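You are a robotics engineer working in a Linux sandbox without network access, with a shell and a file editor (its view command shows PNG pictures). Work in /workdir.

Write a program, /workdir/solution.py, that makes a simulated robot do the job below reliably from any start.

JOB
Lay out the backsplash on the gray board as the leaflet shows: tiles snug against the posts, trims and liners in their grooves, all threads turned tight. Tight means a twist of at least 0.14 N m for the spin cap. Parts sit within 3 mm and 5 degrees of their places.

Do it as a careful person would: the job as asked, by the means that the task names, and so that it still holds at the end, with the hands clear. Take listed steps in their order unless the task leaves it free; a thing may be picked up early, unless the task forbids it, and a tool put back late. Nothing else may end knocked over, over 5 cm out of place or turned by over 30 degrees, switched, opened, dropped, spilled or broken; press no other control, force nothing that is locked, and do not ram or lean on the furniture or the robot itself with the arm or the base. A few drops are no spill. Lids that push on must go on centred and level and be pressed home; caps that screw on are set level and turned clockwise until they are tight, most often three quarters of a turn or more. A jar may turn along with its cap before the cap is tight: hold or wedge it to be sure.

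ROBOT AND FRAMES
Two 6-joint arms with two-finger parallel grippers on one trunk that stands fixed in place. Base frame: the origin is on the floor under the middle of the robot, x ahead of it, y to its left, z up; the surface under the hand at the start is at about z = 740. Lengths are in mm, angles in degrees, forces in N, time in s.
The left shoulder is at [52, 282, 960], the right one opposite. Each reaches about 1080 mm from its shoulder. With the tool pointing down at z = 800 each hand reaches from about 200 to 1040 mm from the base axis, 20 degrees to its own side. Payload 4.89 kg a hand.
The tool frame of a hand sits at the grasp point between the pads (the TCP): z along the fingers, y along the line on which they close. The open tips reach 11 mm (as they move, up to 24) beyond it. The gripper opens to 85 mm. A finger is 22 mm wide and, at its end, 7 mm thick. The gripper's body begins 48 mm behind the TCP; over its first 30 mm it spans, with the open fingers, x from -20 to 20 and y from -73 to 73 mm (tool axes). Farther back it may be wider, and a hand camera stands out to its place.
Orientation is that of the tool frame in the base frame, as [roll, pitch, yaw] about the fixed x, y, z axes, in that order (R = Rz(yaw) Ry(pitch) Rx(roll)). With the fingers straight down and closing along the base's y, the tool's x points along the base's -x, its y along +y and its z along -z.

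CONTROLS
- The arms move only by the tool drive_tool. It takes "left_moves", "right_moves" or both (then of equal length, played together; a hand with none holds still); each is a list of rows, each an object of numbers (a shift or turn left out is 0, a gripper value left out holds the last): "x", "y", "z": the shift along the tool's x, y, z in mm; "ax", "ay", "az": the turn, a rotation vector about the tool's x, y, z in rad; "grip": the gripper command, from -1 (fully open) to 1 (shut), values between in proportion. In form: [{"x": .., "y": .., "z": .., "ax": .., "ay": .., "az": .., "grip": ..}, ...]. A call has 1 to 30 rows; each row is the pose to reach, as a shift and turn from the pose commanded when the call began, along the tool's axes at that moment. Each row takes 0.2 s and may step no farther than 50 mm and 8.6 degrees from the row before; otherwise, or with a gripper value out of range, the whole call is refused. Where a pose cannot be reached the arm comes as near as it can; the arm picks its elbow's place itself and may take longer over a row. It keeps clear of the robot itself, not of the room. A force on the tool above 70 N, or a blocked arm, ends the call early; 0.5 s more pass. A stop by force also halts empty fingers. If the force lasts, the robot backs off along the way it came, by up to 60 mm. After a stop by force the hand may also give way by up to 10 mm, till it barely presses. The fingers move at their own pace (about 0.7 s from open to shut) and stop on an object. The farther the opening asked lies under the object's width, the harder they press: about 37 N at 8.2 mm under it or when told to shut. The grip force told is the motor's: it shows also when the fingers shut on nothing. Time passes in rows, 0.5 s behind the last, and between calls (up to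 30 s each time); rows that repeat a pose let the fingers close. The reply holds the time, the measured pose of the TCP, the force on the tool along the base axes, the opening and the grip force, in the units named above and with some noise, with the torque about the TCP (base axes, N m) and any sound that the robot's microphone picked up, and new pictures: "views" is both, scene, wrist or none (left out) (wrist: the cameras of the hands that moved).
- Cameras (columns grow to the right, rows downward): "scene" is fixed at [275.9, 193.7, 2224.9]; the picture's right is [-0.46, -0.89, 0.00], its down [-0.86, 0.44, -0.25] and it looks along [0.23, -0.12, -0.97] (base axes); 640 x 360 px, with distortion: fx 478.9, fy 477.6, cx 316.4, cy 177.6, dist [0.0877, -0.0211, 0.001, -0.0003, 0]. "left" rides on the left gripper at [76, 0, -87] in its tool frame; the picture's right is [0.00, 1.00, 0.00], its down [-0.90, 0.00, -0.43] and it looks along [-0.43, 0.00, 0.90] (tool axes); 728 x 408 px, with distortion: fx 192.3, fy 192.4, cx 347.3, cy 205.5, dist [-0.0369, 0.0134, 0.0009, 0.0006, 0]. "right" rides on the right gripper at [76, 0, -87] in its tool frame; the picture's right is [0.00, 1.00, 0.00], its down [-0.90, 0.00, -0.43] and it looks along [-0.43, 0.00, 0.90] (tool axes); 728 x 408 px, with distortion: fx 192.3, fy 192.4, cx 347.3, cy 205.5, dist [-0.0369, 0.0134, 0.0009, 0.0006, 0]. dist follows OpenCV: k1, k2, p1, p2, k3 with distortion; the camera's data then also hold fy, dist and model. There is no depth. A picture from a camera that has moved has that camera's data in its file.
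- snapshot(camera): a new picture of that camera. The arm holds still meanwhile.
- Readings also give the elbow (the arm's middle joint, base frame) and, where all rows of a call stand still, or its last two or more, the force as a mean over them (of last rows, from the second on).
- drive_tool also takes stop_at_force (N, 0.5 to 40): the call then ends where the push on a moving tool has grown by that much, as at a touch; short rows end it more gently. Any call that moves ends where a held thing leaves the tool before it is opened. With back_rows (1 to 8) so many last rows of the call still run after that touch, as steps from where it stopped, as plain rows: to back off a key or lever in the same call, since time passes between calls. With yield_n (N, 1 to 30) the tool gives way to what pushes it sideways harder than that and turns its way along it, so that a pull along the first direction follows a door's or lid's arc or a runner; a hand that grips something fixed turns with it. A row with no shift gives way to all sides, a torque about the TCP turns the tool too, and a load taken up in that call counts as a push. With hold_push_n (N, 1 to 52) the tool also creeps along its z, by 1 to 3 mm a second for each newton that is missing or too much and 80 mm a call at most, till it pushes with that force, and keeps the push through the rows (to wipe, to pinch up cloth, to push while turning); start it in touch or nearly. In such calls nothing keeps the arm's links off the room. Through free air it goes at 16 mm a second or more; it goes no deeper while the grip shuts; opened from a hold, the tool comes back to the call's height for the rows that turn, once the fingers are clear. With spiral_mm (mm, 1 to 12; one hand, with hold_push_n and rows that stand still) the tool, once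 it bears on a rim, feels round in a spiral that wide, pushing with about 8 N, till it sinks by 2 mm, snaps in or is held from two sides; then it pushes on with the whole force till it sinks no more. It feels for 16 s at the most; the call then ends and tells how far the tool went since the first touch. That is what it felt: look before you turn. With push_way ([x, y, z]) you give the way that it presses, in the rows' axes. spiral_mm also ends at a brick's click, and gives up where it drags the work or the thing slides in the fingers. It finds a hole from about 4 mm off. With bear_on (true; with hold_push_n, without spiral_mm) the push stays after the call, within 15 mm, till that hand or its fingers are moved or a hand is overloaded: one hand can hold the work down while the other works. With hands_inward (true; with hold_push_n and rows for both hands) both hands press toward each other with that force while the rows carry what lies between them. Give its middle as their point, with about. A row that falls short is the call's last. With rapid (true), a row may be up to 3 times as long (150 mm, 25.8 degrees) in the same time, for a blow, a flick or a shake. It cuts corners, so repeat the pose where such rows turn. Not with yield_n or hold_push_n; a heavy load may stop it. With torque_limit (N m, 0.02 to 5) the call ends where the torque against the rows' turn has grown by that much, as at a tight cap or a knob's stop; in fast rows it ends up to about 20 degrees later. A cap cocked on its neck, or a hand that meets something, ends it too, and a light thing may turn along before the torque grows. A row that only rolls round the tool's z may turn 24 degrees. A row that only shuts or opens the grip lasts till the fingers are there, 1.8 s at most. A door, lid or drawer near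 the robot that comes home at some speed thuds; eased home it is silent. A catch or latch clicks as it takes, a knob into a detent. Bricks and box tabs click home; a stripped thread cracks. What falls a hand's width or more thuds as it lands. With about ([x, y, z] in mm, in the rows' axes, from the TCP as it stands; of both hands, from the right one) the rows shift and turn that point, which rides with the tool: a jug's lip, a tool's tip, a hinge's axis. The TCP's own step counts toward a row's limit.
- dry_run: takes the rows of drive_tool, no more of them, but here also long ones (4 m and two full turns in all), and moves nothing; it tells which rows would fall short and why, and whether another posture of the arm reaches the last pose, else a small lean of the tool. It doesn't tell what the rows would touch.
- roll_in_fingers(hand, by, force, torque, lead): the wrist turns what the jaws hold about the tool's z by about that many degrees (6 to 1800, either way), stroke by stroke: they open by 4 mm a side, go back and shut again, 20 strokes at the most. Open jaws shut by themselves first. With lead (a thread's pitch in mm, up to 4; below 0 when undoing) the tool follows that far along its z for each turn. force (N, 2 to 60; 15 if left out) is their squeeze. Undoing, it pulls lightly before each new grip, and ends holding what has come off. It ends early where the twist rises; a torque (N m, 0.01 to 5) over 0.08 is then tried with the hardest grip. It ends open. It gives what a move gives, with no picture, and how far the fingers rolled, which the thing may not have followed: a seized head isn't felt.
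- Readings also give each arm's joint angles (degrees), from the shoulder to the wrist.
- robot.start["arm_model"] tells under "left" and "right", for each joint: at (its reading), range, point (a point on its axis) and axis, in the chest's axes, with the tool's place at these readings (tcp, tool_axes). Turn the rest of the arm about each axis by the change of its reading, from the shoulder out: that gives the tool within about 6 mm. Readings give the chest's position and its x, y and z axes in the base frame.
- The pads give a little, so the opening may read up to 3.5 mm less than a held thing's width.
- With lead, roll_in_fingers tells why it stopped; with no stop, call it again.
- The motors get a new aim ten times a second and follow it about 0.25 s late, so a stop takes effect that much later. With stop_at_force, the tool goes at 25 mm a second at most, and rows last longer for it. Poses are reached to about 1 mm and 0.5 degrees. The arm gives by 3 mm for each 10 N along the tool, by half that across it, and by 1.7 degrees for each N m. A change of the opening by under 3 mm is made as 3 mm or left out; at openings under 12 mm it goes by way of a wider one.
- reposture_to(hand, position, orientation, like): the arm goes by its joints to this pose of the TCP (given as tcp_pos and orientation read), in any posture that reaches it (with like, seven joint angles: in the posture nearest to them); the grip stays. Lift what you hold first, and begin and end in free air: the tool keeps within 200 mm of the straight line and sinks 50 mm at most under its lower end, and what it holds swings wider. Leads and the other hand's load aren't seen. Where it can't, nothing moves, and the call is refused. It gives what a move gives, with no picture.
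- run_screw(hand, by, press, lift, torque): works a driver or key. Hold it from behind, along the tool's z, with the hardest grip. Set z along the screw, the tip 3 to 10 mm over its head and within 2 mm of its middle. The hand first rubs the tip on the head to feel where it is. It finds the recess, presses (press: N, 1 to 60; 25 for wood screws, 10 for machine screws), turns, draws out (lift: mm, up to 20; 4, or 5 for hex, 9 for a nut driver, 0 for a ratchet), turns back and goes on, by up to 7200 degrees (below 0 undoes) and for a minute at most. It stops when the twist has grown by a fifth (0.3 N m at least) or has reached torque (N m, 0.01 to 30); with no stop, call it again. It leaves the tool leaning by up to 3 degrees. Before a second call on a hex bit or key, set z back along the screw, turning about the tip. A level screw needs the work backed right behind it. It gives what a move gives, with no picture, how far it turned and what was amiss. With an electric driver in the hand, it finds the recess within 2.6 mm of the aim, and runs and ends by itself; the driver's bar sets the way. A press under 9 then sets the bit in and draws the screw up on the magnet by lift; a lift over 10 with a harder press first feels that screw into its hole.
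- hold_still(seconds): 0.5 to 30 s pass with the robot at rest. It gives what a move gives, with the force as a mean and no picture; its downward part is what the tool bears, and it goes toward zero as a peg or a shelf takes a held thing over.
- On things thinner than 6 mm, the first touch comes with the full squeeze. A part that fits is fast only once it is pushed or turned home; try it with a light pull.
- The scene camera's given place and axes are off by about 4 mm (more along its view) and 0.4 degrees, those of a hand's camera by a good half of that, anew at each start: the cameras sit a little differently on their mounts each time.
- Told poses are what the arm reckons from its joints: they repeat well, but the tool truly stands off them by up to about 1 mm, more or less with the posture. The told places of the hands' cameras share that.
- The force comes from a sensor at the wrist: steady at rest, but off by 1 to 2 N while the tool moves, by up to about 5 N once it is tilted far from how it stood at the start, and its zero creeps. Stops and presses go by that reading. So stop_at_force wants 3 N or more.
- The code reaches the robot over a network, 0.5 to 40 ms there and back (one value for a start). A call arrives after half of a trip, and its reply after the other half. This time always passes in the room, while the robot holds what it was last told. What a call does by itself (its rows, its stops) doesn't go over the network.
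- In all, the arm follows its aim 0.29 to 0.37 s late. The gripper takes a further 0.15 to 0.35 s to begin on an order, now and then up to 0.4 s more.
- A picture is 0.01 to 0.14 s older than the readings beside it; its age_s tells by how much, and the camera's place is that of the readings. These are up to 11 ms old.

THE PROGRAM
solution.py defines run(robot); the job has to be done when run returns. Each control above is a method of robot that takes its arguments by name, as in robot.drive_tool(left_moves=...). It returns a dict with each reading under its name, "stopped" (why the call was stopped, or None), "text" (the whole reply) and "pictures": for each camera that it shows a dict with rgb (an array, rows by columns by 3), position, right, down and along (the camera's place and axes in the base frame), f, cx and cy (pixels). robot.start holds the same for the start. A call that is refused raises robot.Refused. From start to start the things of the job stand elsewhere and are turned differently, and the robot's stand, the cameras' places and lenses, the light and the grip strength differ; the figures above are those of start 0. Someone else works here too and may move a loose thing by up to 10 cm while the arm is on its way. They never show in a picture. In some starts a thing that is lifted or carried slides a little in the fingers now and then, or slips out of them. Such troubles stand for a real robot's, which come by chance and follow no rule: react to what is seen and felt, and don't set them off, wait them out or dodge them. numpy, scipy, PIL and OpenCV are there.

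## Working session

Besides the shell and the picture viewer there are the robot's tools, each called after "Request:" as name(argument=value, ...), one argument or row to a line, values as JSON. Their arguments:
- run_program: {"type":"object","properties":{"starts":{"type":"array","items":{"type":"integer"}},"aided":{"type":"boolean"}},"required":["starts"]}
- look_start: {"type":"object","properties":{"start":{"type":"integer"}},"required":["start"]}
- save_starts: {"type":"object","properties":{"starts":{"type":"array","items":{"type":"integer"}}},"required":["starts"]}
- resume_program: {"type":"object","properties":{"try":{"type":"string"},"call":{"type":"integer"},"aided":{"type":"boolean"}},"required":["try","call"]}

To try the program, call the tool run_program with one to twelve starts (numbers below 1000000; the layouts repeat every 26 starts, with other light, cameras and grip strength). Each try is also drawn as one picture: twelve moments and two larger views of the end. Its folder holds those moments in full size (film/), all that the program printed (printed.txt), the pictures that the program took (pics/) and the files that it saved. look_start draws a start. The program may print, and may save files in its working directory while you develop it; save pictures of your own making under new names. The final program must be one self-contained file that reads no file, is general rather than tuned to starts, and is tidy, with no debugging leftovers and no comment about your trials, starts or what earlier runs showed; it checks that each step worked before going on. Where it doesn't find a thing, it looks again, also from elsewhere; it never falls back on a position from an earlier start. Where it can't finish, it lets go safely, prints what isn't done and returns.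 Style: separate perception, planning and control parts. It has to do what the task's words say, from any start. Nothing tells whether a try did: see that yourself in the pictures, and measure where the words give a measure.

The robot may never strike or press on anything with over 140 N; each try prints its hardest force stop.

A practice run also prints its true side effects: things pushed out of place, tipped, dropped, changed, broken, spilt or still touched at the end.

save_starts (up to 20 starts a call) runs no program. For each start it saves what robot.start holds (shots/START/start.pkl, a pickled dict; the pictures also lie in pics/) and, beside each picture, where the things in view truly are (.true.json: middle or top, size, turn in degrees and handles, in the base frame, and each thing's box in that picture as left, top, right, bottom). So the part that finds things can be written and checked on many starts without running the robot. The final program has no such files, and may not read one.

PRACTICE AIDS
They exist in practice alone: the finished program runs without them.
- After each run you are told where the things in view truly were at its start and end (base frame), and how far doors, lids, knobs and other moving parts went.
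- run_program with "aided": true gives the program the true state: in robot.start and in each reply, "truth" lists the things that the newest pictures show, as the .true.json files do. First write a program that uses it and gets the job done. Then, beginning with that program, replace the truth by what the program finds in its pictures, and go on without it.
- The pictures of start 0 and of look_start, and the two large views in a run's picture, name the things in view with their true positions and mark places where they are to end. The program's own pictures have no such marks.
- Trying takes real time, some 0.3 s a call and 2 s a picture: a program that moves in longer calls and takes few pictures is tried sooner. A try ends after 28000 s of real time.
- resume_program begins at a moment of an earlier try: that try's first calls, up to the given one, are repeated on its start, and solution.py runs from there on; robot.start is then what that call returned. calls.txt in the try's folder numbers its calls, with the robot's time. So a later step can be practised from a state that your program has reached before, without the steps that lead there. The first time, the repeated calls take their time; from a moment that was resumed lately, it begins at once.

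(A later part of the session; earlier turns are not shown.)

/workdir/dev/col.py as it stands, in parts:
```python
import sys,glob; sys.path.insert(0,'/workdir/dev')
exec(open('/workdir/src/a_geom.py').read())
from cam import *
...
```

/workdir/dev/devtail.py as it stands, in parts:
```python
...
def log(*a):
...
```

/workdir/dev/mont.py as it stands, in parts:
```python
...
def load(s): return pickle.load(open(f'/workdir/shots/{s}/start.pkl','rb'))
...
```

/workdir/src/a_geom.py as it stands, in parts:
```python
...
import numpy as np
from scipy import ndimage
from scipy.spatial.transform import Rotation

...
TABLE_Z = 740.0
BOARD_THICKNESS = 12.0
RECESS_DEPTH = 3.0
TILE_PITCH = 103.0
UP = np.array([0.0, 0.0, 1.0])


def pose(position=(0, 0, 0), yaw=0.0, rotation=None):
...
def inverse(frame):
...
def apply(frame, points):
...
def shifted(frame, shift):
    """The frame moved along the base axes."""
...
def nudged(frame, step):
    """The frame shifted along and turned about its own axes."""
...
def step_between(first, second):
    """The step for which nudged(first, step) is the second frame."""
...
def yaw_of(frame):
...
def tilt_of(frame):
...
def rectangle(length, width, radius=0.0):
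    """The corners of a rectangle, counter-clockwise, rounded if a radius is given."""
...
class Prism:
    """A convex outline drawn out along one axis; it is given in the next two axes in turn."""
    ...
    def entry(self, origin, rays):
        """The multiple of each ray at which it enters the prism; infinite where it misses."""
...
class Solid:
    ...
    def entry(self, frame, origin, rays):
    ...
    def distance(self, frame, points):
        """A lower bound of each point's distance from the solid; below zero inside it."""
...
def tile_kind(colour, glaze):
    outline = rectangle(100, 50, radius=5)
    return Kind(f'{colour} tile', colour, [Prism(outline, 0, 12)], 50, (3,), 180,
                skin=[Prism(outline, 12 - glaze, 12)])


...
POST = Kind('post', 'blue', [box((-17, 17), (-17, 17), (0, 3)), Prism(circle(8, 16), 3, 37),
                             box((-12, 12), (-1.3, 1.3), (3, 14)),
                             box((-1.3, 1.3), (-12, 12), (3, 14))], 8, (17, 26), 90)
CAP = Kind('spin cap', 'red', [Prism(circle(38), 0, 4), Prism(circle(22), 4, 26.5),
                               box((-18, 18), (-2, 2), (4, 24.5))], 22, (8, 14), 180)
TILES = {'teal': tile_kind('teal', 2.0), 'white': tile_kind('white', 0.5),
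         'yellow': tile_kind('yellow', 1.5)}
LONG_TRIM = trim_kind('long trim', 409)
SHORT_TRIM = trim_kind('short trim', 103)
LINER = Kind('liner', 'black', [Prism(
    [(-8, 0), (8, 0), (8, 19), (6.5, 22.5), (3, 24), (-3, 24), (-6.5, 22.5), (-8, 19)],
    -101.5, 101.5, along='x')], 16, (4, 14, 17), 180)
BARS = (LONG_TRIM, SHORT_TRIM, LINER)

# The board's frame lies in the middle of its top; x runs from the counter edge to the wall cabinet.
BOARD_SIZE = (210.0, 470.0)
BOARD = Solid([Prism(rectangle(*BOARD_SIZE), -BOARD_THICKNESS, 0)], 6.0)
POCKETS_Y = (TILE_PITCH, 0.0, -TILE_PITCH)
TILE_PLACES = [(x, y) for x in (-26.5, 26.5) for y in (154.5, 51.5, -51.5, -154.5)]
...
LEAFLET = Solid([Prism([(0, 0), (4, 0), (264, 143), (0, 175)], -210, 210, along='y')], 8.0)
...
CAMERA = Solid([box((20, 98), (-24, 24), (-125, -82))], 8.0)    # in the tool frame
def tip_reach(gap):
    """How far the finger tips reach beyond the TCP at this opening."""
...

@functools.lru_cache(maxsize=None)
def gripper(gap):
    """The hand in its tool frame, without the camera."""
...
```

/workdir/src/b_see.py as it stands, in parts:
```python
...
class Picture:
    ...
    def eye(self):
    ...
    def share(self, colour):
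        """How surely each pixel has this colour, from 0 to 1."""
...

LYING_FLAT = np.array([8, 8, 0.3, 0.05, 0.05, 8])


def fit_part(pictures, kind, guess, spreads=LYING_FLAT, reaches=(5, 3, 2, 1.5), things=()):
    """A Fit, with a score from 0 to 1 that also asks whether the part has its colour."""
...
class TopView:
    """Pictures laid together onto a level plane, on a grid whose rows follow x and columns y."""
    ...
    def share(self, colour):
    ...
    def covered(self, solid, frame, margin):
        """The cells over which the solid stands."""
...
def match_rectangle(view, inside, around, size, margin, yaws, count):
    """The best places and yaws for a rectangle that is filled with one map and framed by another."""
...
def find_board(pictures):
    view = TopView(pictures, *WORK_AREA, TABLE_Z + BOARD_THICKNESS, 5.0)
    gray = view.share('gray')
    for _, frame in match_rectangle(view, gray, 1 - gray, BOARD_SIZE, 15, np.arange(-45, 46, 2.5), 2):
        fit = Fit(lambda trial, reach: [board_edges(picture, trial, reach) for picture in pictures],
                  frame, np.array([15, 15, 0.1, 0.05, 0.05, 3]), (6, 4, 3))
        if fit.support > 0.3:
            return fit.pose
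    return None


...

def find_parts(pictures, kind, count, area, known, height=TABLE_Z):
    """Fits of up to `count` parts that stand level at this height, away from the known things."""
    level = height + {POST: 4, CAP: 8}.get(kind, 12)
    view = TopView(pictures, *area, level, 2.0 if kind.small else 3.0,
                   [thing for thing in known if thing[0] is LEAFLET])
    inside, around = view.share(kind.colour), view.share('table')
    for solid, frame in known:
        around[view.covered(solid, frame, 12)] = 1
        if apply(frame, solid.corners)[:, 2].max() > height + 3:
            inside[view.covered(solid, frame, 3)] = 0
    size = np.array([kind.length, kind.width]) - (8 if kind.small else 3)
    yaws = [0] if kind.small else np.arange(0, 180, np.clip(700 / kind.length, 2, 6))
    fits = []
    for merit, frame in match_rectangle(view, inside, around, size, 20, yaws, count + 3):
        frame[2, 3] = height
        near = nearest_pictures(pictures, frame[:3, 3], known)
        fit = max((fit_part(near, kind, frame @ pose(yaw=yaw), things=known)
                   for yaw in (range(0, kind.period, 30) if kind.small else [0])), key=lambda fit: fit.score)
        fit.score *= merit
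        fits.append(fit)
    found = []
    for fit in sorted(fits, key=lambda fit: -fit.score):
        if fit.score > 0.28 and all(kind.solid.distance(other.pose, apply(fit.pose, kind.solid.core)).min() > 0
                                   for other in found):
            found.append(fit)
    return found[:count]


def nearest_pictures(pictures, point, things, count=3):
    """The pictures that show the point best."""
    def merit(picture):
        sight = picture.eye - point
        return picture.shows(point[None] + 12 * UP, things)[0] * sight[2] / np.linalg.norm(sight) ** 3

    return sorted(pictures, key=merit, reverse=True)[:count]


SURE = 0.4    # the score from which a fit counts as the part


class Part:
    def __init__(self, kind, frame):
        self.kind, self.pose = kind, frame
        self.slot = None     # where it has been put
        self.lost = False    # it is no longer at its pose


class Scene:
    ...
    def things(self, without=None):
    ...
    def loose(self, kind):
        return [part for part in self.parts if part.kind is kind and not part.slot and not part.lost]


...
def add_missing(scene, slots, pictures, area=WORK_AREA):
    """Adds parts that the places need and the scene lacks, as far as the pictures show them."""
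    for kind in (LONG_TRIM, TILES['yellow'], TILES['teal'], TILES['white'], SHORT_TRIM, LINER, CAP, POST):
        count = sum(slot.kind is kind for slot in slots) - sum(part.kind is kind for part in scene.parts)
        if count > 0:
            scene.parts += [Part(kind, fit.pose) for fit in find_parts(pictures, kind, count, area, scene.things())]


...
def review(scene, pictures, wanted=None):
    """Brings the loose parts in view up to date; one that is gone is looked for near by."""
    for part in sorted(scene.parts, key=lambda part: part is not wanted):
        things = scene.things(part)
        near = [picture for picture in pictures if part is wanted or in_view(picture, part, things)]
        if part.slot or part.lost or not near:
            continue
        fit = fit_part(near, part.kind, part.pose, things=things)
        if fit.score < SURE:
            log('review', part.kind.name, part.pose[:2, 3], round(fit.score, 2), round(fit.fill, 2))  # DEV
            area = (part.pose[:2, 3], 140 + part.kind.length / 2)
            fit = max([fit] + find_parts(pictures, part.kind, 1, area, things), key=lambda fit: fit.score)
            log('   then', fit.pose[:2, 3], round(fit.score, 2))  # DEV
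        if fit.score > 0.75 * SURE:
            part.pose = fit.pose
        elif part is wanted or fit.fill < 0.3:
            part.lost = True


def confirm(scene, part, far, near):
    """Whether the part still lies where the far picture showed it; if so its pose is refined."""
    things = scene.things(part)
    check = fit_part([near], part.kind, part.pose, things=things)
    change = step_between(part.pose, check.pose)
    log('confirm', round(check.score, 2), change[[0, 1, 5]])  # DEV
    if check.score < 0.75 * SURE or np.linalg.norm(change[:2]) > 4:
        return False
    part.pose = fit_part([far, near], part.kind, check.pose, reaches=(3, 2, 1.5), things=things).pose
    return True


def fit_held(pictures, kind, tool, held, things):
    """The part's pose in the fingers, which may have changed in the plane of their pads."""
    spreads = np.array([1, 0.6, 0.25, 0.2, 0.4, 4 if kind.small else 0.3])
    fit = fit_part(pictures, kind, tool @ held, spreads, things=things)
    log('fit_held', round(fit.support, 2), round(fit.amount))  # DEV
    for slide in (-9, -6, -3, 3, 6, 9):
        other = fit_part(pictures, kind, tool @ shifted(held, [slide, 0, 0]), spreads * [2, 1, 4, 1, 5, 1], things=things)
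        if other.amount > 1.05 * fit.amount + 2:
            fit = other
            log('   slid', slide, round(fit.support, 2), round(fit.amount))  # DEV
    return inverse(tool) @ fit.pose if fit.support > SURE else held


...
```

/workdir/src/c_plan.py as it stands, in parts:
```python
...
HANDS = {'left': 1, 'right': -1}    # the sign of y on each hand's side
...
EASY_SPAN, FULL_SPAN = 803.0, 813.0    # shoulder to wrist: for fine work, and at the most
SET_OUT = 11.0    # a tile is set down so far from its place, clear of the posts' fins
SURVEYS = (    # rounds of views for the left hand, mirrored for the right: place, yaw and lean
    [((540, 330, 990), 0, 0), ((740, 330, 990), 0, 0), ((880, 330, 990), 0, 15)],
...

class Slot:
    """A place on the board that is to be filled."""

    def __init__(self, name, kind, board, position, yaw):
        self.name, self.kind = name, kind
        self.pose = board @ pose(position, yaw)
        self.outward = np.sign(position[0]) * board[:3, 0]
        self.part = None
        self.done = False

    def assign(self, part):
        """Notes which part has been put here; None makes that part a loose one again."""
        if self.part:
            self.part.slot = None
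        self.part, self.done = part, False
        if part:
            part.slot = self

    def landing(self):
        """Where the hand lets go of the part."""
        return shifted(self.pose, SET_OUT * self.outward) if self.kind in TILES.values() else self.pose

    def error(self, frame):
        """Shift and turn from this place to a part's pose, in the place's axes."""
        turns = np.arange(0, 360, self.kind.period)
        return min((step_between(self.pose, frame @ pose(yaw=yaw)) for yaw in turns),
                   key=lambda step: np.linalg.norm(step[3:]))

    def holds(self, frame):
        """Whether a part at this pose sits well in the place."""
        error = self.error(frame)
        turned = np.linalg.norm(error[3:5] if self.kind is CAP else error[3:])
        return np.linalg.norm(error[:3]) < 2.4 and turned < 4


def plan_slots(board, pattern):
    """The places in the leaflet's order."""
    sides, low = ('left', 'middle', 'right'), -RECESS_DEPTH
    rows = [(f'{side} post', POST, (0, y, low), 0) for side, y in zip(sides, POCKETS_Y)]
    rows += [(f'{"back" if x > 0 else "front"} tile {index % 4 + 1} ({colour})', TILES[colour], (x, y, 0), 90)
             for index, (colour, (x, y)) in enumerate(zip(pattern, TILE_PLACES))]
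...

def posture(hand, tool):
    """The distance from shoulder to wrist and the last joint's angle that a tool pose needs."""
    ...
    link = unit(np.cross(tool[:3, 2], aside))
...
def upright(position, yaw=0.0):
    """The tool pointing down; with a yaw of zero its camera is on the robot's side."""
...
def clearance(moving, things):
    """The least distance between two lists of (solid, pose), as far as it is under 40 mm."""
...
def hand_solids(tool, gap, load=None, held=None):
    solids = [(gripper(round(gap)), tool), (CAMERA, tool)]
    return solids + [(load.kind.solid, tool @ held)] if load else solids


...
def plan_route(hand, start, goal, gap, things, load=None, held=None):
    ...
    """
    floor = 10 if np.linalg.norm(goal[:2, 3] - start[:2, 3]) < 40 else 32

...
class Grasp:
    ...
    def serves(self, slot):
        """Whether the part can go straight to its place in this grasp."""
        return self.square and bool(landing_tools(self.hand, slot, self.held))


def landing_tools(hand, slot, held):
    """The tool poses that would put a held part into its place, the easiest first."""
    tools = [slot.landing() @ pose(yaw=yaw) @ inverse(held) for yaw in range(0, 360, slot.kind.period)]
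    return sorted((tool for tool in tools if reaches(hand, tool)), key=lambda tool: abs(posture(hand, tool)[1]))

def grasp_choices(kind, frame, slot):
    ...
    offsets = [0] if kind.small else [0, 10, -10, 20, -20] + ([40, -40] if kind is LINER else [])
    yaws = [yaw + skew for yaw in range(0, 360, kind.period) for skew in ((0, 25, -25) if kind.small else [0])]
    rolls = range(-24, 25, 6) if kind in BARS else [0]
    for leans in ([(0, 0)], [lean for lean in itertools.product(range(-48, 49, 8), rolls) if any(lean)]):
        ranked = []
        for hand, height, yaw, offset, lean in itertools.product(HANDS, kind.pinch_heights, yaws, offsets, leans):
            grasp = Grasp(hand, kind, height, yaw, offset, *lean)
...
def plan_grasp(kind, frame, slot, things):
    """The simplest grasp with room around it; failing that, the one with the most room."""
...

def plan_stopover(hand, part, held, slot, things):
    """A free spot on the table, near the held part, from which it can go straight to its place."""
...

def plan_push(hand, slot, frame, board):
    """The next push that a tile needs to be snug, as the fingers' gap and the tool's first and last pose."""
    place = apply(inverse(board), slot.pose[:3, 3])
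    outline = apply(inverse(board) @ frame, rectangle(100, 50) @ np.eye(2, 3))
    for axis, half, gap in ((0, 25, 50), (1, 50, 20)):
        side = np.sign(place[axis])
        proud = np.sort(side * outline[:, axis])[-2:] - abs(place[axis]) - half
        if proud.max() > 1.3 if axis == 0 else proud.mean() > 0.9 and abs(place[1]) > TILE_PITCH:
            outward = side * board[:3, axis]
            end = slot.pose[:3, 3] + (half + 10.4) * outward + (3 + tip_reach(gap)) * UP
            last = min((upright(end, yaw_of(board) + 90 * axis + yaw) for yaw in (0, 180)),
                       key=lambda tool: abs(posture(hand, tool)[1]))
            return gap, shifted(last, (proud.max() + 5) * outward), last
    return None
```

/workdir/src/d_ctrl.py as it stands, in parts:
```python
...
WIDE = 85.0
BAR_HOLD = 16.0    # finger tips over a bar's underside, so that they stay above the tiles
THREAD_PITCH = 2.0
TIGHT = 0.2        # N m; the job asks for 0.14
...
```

```bash
cd /workdir && python3 dev/t4.py 26 13 14 35 24 30 2 34 31 19 11 17 2>&1 | cut -c1-420 | grep -v "^ [a-z]*$"
```

```text
26 board [679.88  40.75 751.95] 0.2 leaf [946.97  98.55 739.39] 0.2 1.1
  twwywytt
  long t 0.87:3/-0 | yellow 0.95:3/0 0.35:4/1 | teal t 0.90:2/-0 0.84:2/-0 0.68:4/0 | white  0.97:3/-0 0.94:2/-1 0.82:2/-0 | short  0.82:6/-1 0.58:7/-0 | liner 0.78:2/-0 0.44:1/0 | spin c 0.89:(410,-204) 0.83:(832,-453) 0.66:(503,-210) | post 0.96:2/1 0.93:2/-1 0.89:2/-1 13
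13 board [680.59  92.76 751.82] -0.5 leaf [968.67 117.09 739.75] -5.5 0.6
  twwywytt
  long t 0.85:5/-0 | yellow 0.78:2/0 0.77:4/0 | teal t 0.89:3/1 0.86:3/-0 0.71:2/0 | white  0.93:2/1 0.88:2/-0 0.82:3/0 | short  0.78:3/0 0.76:1/0 | liner 0.66:3/1 0.52:4/0 | spin c 0.79:(903,-266) 0.77:4/1 0.76:(965,-147) | post 0.98:3/0 0.95:3/-0 0.94:3/0 12
14 board [679.07 -60.31 752.01] -0.0 leaf [ 975.25 -159.36  742.55] 0.2 1.4
  twwywytt
  long t 0.64:4/0 | yellow 0.95:2/-0 0.53:2/0 | teal t 0.92:4/-0 0.87:3/-1 0.75:2/-0 | white  0.95:4/1 0.81:1/-0 0.70:3/-0 | short  0.63:3/-0 0.61:5/1 | liner 0.68:4/-0 0.53:1/0 | spin c 0.88:(583,-473) 0.83:(745,-518) 0.82:(649,-493) | post 0.97:4/-0 0.91:4/-0 0.91:4/0 14
35 board [729.27  39.1  752.23] 0.0 leaf [977.81  47.51 740.64] -4.9 0.9
  twwywytt
  long t 0.80:2/-1 | yellow 0.80:2/0 0.76:2/-0 | teal t 0.92:1/-0 0.88:1/0 0.80:2/-0 | white  0.94:1/-0 0.89:2/0 0.79:1/0 | short !! 0.80:4/0 0.69:6/-0 0.32:(869,109) | liner 0.75:0/-0 0.67:2/-0 | spin c 0.76:(770,-491) 0.73:3/-3 0.62:(1000,-278) | post 0.95:1/-1 0.87:2/1 0.81:0/1 14
24 board [ 626.68 -110.06  752.1 ] 0.2 leaf [ 895.8  -137.36  738.9 ] -4.6 0.7
  twwywytt
  long t 0.66:4/-0 | yellow 0.93:2/0 0.91:1/-0 | teal t 0.87:2/0 0.74:5/0 0.71:5/0 | white  0.94:3/-1 0.93:5/0 0.82:6/-0 | short  0.80:3/-1 0.50:6/0 | liner 0.61:5/-0 0.60:1/-0 | spin c 0.77:2/-69 0.72:(833,-524) 0.57:(952,-420) | post 0.94:5/0 0.89:4/0 0.83:5/1 14
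30 board [626.17  37.15 751.86] 0.3 leaf [914.98  66.27 740.97] -1.2 1.3
  twwywytt
  long t 0.62:8/-0 | yellow 0.80:4/1 0.68:3/-0 | teal t 0.84:7/-0 0.81:3/-0 0.78:7/0 | white  0.95:8/1 0.81:4/-0 0.74:8/-0 | short  0.84:3/0 0.79:8/-0 | liner 0.66:5/-0 0.49:5/1 | spin c 0.89:(488,-390) 0.82:(774,-407) 0.74:(964,-226) | post 0.99:7/0 0.94:7/0 0.52:7/-4 15
2 board [729.37  38.44 752.02] -0.0 leaf [963.91  44.1  746.6 ] -0.5 0.7
  twwywytt
  long t 0.70:2/0 | yellow 0.85:2/-0 0.55:2/1 | teal t 0.86:2/0 0.64:2/0 0.53:2/1 | white  0.96:1/0 0.67:2/-2 0.45:2/1 | short  0.65:4/-0 0.63:2/0 | liner 0.62:3/0 0.50:2/0 | spin c 0.78:(593,-370) 0.76:(820,-385) 0.60:(1029,-230) | post 0.56:6/0 0.46:7/1 0.34:5/1 15
34 board [729.97  43.41 751.69] 0.0 leaf [973.45  -2.34 740.08] 2.0 0.9
  twwywytt
  long t 0.76:2/-0 | yellow 0.97:2/0 0.64:2/-0 | teal t 0.92:4/0 0.92:3/-0 0.65:4/0 | white  0.93:3/-0 0.79:3/-0 0.65:2/0 | short  0.74:4/0 0.63:6/-0 | liner 0.77:3/0 0.73:3/-1 | spin c 0.80:(923,-226) 0.75:3/1 0.63:(775,-376) | post 0.96:3/0 0.93:3/0 0.92:3/-0 14
31 board [731.13  39.71 751.61] -0.0 leaf [1016.58    6.12  737.43] -0.6 0.6
  twwywytt
  long t 0.87:4/0 | yellow 0.87:2/-0 0.75:2/0 | teal t 0.73:1/0 0.68:3/0 0.60:3/0 | white  0.90:3/-1 0.81:1/-0 0.71:2/-0 | short  0.64:3/0 0.53:4/-0 | liner 0.79:4/-0 0.61:4/-0 | spin c 0.80:(646,-453) 0.75:(780,-377) 0.74:1/3 | post 0.75:3/2 0.63:3/-1 0.57:5/-0 16
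19 board [679.47  41.71 751.92] -0.3 leaf [958.77  17.33 738.93] 5.5 0.7
  twwywytt
  long t 0.80:2/0 | yellow 0.55:2/0 0.44:1/-0 | teal t 0.78:1/1 0.74:2/0 0.53:4/-0 | white  0.95:3/-0 0.93:1/0 0.83:1/0 | short  0.95:1/0 0.77:2/-0 | liner 0.87:2/0 0.83:2/0 | spin c 0.82:(913,-409) 0.77:(591,-338) 0.74:(951,-255) | post 0.85:2/1 0.85:1/-0 0.83:1/-1 15
11 board [729.55  34.07 752.05] 0.1 leaf [996.79  10.31 742.84] -3.1 0.8
  twwywytt
  long t 0.65:6/-0 | yellow 0.59:2/-0 0.39:3/0 | teal t 0.81:5/1 0.54:5/0 0.44:1/-1 | white  0.73:6/-1 0.69:5/-1 0.62:7/-1 | short  0.65:5/-1 0.52:2/-0 | liner 0.52:5/0 0.49:4/-0 | spin c 0.79:1/-4 0.66:(894,-425) 0.49:(1071,-284) | post 0.96:4/-1 0.94:4/-1 0.76:6/0 14
17 board [677.78 -12.39 752.06] 0.3 leaf [969.81  -0.63 741.11] 2.9 0.8
  twwywytt
  long t 0.51:4/-0 | yellow 0.55:5/-1 0.55:3/-0 | teal t 0.84:3/0 0.83:4/0 0.78:4/-0 | white  0.98:2/-1 0.94:4/-0 0.93:4/-1 | short  0.81:5/0 0.75:5/0 | liner 0.75:3/-1 0.46:2/-1 | spin c 0.87:(593,-403) 0.85:3/-1 0.56:(952,-328) | post 0.92:4/0 0.92:3/0 0.77:3/3 14
```

```bash
cd /workdir && mkdir -p old && cp -r src old/src_v1 && python3 - <<'E'
import re
def sub(f, a, b, n=1):
    s=open(f).read(); assert s.count(a)>=1, (f,a); 
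    if n==1: assert s.count(a)==1,(f,a,s.count(a))
    open(f,'w').write(s.replace(a,b))
g='src/a_geom.py'
sub(g,"from scipy import ndimage\n","from scipy import ndimage, optimize\n")
sub(g,"RECESS_DEPTH = 3.0\n","RECESS_DEPTH = 3.0\nTILE_THICKNESS = 12.0\nBOARD_Z = TABLE_Z + BOARD_THICKNESS\n")
sub(g,"""[Prism(outline, 0, 12)], 50, (3,), 180,
                skin=[Prism(outline, 12 - glaze, 12)])""","""[Prism(outline, 0, TILE_THICKNESS)], 50, (2,), 180,
                skin=[Prism(outline, TILE_THICKNESS - glaze, TILE_THICKNESS)])""")
sub(g,"""(4, 24.5))], 22, (8, 14), 180)""","""(4, 24.5))], 21, (8, 14), 180)""")
sub(g,"BARS = (LONG_TRIM, SHORT_TRIM, LINER)\n","BARS = (LONG_TRIM, SHORT_TRIM, LINER)\nCAP_FLATS = 22.5    # the cap's eight-sided body has flats this far round from its wings\n")
sub(g,"@functools.lru_cache(maxsize=None)\ndef gripper",'''def levelled(frame):
    """The pose put exactly onto the table, a recess, the board or the tiles, if it is close to that."""
    for level in (TABLE_Z, BOARD_Z, BOARD_Z - RECESS_DEPTH, BOARD_Z + TILE_THICKNESS):
        if abs(frame[2, 3] - level) < 1.7 and tilt_of(frame) < 2.5:
            return pose((*frame[:2, 3], level), yaw_of(frame))
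    return frame


def resting_pose(kind, frame, things):
    """How a part would come to rest on the things if it were let down over this level pose."""
    x, y = np.meshgrid(*(np.linspace(1 - size / 2, size / 2 - 1, int(size / 6) + 2)
                         for size in (kind.length, kind.width)))
    points = apply(frame, np.c_[x.ravel(), y.ravel(), np.zeros(x.size)])
    points[:, 2] = TABLE_Z
    sky = frame[:3, 3] + 1e5 * UP
    shares = np.min([solid.entry(place, sky, points - sky) for solid, place in things] + [np.ones(x.size)], axis=0)
    ground = sky[2] + shares * (TABLE_Z - sky[2])
    height, *slopes = optimize.linprog([1, 0, 0], -np.c_[np.ones(x.size), x.ravel(), y.ravel()], -ground,
                                       bounds=[(None, None), (-0.7, 0.7), (-0.7, 0.7)]).x
    pitch, roll = np.degrees(np.arctan(slopes))
    return nudged(pose((*frame[:2, 3], height), yaw_of(frame)), np.r_[0, 0, 0, roll, -pitch, 0])


@functools.lru_cache(maxsize=None)
def gripper''')

s='src/b_see.py'
t=open(s).read()
t=t.replace("TABLE_Z + BOARD_THICKNESS, 5.0)","BOARD_Z, 5.0)")
a=t.index("def find_parts("); b=t.index("def nearest_pictures(")
t=t[:a]+'''def spot_parts(pictures, kind, count, area, known, height):
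    """Rough poses, with their merits, for level parts at this height and away from the known things."""
    level = height + {POST: 4, CAP: 8}.get(kind, 12)
    view = TopView(pictures, *area, level, 2.0 if kind.small else 3.0,
                   [thing for thing in known if thing[0] is LEAFLET])
    inside = view.share(kind.colour)
    around = view.share('table') if height == TABLE_Z else 1 - inside
    for solid, frame in known:
        if apply(frame, solid.corners)[:, 2].max() > height + 3:
            inside[view.covered(solid, frame, 3)] = 0
        elif solid is not BOARD:
            inside[view.covered(solid, frame, 3)] *= 0.5
        else:
            continue
        around[view.covered(solid, frame, 12)] = 1
    size = np.array([kind.length, kind.width]) - (8 if kind.small else 3)
    yaws = [0] if kind.small else np.arange(0, 180, np.clip(700 / kind.length, 2, 6))
    return [(merit, pose((*frame[:2, 3], height), yaw_of(frame)))
            for merit, frame in match_rectangle(view, inside, around, size, 20, yaws, count)]


def likely_yaws(kind):
    """The turns to try from a rough pose, which tells nothing of a small part's yaw."""
    return range(0, kind.period, 30) if kind.small else [0]


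def best_of(fits):
    return max(fits, key=lambda fit: fit.score, default=None)


def find_parts(pictures, kind, count, area, known):
    """Fits of up to `count` parts that stand on the table, away from the known things."""
    fits = []
    for merit, frame in spot_parts(pictures, kind, count + 3, area, known, TABLE_Z):
        near = nearest_pictures(pictures, frame[:3, 3], known)
        fits.append(best_of(fit_part(near, kind, frame @ pose(yaw=yaw), things=known) for yaw in likely_yaws(kind)))
        fits[-1].score *= merit
    found = []
    for fit in sorted(fits, key=lambda fit: -fit.score):
        if fit.score > 0.28 and not overlaps(kind, fit.pose, [(kind.solid, other.pose) for other in found]):
            found.append(fit)
    return found[:count]


def find_fallen(pictures, kind, area, known):
    """The Fit of a part that may lie on the board or on other parts, level or aslant; or None."""
    spreads = np.array([8, 8, 2, 3, min(3, 300 / kind.length), 8])
    fits = []
    for height in TABLE_Z + TILE_THICKNESS * np.arange(5):
        for _, frame in spot_parts(pictures, kind, 2, area, known, height):
            near = nearest_pictures(pictures, frame[:3, 3], known)
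            for yaw in likely_yaws(kind):
                guess = resting_pose(kind, frame @ pose(yaw=yaw), known)
                fit = fit_part(near, kind, guess, spreads, (8, 5, 3, 2, 1.5), known)
                if fit.score > SURE and not overlaps(kind, fit.pose, known):
                    fits.append(fit)
    return best_of(fits)


def overlaps(kind, frame, things):
    core = apply(frame, kind.solid.core)
    return any((solid.distance(place, core) < -0.5).mean() > 0.1 for solid, place in things)


'''+t[b:]
t=t.replace('''SURE = 0.4    # the score from which a fit counts as the part


class Part:
    def __init__(self, kind, frame):
        self.kind, self.pose = kind, frame
        self.slot = None     # where it has been put
        self.lost = False    # it is no longer at its pose
''','''class Part:
    def __init__(self, kind, frame):
        self.kind, self.pose = kind, frame
        self.placed = False    # it has been seen to sit in its place
        self.lost = False      # it is no longer at its pose
''')
t=t.replace("LYING_FLAT = np.array([8, 8, 0.3, 0.05, 0.05, 8])\n","LYING_FLAT = np.array([8, 8, 0.3, 0.05, 0.05, 8])\nSURE = 0.4    # the score from which a fit counts as the part\n")
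t=t.replace("not part.slot and not part.lost]","not part.placed and not part.lost]").replace("if part.slot or part.lost or not near","if part.placed or part.lost or not near")
t=t.replace("fit = max([fit] + find_parts(pictures, part.kind, 1, area, things), key=lambda fit: fit.score)","fit = best_of([fit] + find_parts(pictures, part.kind, 1, area, things))")
t=t.replace("            part.pose = fit.pose\n        elif part is wanted","            part.pose = levelled(fit.pose)\n        elif part is wanted")
t=t.replace("part.pose = fit_part([far, near], part.kind, check.pose, reaches=(3, 2, 1.5), things=things).pose","part.pose = levelled(fit_part([far, near], part.kind, levelled(check.pose), reaches=(3, 2, 1.5), things=things).pose)")
t=t.replace("Part(kind, fit.pose) for fit in find_parts","Part(kind, levelled(fit.pose))\n                            for fit in find_parts")
a=t.index("def fit_held(")
t=t[:a]+'''def fit_held(picture, kind, tool, held, things, slides):
    """The part's pose in the fingers. `slides` are shifts along the tool that it may have made."""
    spreads = np.array([1, 0.6, 0.25, 0.2, 0.4, 4 if kind.small else 0.3])
    fit = fit_part([picture], kind, tool @ held, spreads, things=things)
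    log('fit_held', round(fit.support, 2), round(fit.amount))  # DEV
    for slide in slides if fit.support < 0.85 else ():
        other = fit_part([picture], kind, tool @ shifted(held, slide), spreads * [2, 1, 4, 1, 8, 1], things=things)
        if other.support > 0.7 and other.amount > 1.15 * fit.amount + 2:
            fit = other
            log('   slid', slide, round(fit.support, 2), round(fit.amount))  # DEV
    return inverse(tool) @ fit.pose if fit.support > SURE else held


def fit_placed(pictures, part, things):
    """A Fit for a part on the board, which may sit high or askew."""
    spreads = np.array([3, 3, 0.7, 1, min(1, 150 / part.kind.length), 4])
    return fit_part(pictures, part.kind, part.pose, spreads, things=things)
'''
open(s,'w').write(t)

p='src/c_plan.py'
t=open(p).read()
t=t.replace("SET_OUT = 11.0    # a tile is set down so far from its place, clear of the posts' fins\n","BAR_HOLD = 16.0    # finger tips over a bar's underside, so that they stay above the tiles\n")
a=t.index("class Slot:"); b=t.index("def posture(")
t=t[:a]+'''class Slot:
    """A place on the board that is to be filled.

    Its part is first set down on the landing, beside the place, and goes in from there.
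    """

    def __init__(self, name, kind, board, position, yaw, aside):
        self.name, self.kind = name, kind
        self.pose = board @ pose(position, yaw)
        self.landing = board @ pose(np.add(position, aside), yaw)
        self.at_end = abs(position[1]) > TILE_PITCH
        self.part = None    # the part that has been chosen for it

    @property
    def done(self):
        return bool(self.part and self.part.placed)

    def error(self, frame, place=None):
        """Shift and turn from this place to a part's pose, in the place's axes."""
        place = self.pose if place is None else place
        return min((step_between(place, frame @ pose(yaw=yaw)) for yaw in range(0, 360, self.kind.period)),
                   key=lambda step: np.linalg.norm(step[3:]))

    def holds(self, frame):
        """Whether a part at this pose sits well in the place."""
        error = self.error(frame)
        turned = np.linalg.norm(error[3:5] if self.kind is CAP else error[3:])
        return np.linalg.norm(error[:3]) < 2.4 and turned < 4

    def is_ready(self, frame):
        """Whether a part at this pose only has to be pushed, lifted or screwed in."""
        if self.kind is CAP:
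            return (abs(self.error(frame)[:3]) < [3.5, 3.5, 12]).all()
        if self.kind in TILES.values():
            outside = self.at_end and np.linalg.norm(self.error(frame)[1:3]) < 6
            return (abs(self.error(frame)) < [20 if outside else 3, 20, 2.5, 4, 4, 7]).all()
        return (abs(self.error(frame, self.landing)) < [12, 6, 1.7, 2.5, 2.5, 10]).all()


def plan_slots(board, pattern):
    """The places in the leaflet's order."""
    sides, low = ('left', 'middle', 'right'), RECESS_DEPTH
    rows = [(f'{side} post', POST, (0, y, -low), 0, (-35.5, 0, low)) for side, y in zip(sides, POCKETS_Y)]
    rows += [(f'{"back" if x > 0 else "front"} tile {index % 4 + 1} ({colour})', TILES[colour],
              (x, y, 0), 90, (11 * np.sign(x), 0, 0))
             for index, (colour, (x, y)) in enumerate(zip(pattern, TILE_PLACES))]
    rows += [(f'{side} spin cap', CAP, (0, y, TILE_THICKNESS), 0, (0, 0, 0)) for side, y in zip(sides, POCKETS_Y)]
    rows += [(f'{side} short trim', SHORT_TRIM, (0, 212.5 * sign, -low), 0, (0, 14 * sign, low))
             for side, sign in HANDS.items()]
    rows += [('long trim', LONG_TRIM, (-59.5, 0, -low), 90, (-16, 0, low))]
    rows += [(f'{side} liner', LINER, (61.5, 102.5 * sign, -low), 90, (19, 0, low)) for side, sign in HANDS.items()]
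    return [Slot(name, kind, board, *place) for name, kind, *place in rows]


'''+t[b:]
t=t.replace('''    solids = [(gripper(round(gap)), tool), (CAMERA, tool)]
    return solids + [(load.kind.solid, tool @ held)] if load else solids
''','''    """The hand with its load; that counts twice, also as it would hang after sliding a little."""
    solids = [(gripper(round(gap)), tool), (CAMERA, tool)]
    if load:
        solids += [(load.kind.solid, shifted(tool @ held, -sag * UP)) for sag in (0, 2 + 0.02 * load.kind.length)]
    return solids
''')
t=t.replace("floor = 10 if np.linalg.norm(goal[:2, 3] - start[:2, 3]) < 40 else 32","floor = 10 if np.linalg.norm(goal[:2, 3] - start[:2, 3]) < 40 else 30")
t=t.replace("return self.square and bool(landing_tools(self.hand, slot, self.held))","return self.square and bool(placing_tools(self.hand, self.kind, slot.landing, self.held))")
t=t.replace('''def landing_tools(hand, slot, held):
    """The tool poses that would put a held part into its place, the easiest first."""
    tools = [slot.landing() @ pose(yaw=yaw) @ inverse(held) for yaw in range(0, 360, slot.kind.period)]
''','''def placing_tools(hand, kind, place, held):
    """The tool poses that would put a held part onto a place, the easiest first."""
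    tools = [place @ pose(yaw=yaw) @ inverse(held) for yaw in range(0, 360, kind.period)]
''')
t=t.replace('''    yaws = [yaw + skew for yaw in range(0, 360, kind.period) for skew in ((0, 25, -25) if kind.small else [0])]
''','''    skews = {POST: (0, 25, -25), CAP: (CAP_FLATS, -CAP_FLATS)}.get(kind, [0])
    yaws = [yaw + skew for yaw in range(0, 360, kind.period) for skew in skews]
    heights = [BAR_HOLD] if kind in BARS and slot.is_ready(frame) else kind.pinch_heights
''').replace("itertools.product(HANDS, kind.pinch_heights, yaws, offsets, leans)","itertools.product(HANDS, heights, yaws, offsets, leans)")
t=t.replace("def plan_stopover(",'''def plan_fetch(scene, slot):
    """The loose part to use for a place, with a grasp: the one chosen before, else the easiest."""
    options = []
    for part in scene.loose(slot.kind):
        grasp = plan_grasp(part.kind, part.pose, slot, scene.things(part))
        if grasp:
            way = np.linalg.norm(part.pose[:3, 3] - slot.pose[:3, 3]) + 500 * (not grasp.serves(slot))
            options.append((0 if part is slot.part else way, part, grasp))
    return min(options, key=lambda option: option[0])[1:] if options else (None, None)


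def plan_clearing(scene, slot, slots):
    """A loose part that hems in the one that a place needs, with a grasp and a place of its own."""
    for part, other in itertools.product(scene.loose(slot.kind), scene.parts):
        if other is part or other.placed or other.lost or clearance(
                [(part.kind.solid, part.pose)], [(other.kind.solid, other.pose)]) > 35:
            continue
        rest = [thing for thing in scene.things(part) if thing[1] is not other.pose]
        its_slot = next(each for each in slots if each.kind is other.kind and not each.done)
        grasp = plan_grasp(other.kind, other.pose, its_slot, scene.things(other))
        if grasp and plan_grasp(part.kind, part.pose, slot, rest):
            return other, grasp, its_slot
    return None


def plan_stopover(''')
a=t.index("def plan_push(")
t=t[:a]+'''def plan_push(hand, slot, frame, board):
    """The next push that a tile needs to be snug: the fingers' gap and the tool's waypoints; or None.

    The push toward the posts first steers the tile into line with the gap between their fins.
    """
    place = apply(inverse(board), slot.pose[:3, 3])
    outline = apply(inverse(board) @ frame, rectangle(100, 50) @ np.eye(2, 3))
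    for axis, half, gap in ((0, 25, 50), (1, 50, 20)):
        side = np.sign(place[axis])
        proud = np.sort(side * outline[:, axis])[-2:] - abs(place[axis]) - half
        if proud.max() > 1.3 if axis == 0 else proud.mean() > 0.9 and slot.at_end:
            outward = side * board[:3, axis]
            end = slot.pose[:3, 3] + (half + 10.4) * outward + (3 + tip_reach(gap)) * UP
            last = min((upright(end, yaw_of(board) + 90 * axis + yaw) for yaw in (0, 180)),
                       key=lambda tool: abs(posture(hand, tool)[1]))
            astray = (outline[:, 1].mean() - place[1]) * board[:3, 1] * (axis == 0 and proud.mean() > 4)
            return gap, [shifted(last, (proud.max() + 5) * outward + 2.5 * astray),
                         shifted(last, max(proud.mean() - 3, 0.5) * outward), last]
    return None
'''
open(p,'w').write(t)
E
grep -n "room = min\|spare" src/c_plan.py
```

```text
187:    def __init__(self, hand, kind, height, yaw, offset=0, pitch=0, roll=0, spare=22):
188:        self.hand, self.kind, self.gap = hand, kind, kind.grip_width + spare
191:        self.height = height + 11 * dip[0] + (spare / 2 + 7) * dip[1]
248:        for spare in (22, 14, 8):
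249:            grasp = Grasp(hand, kind, *choice, spare)
250:            room = min(grasp.room(frame, things), spare / 2 - 1)
251:            if room > 3.5 or (room > 1.8 and choice[0] > 12 and spare > 8):
```

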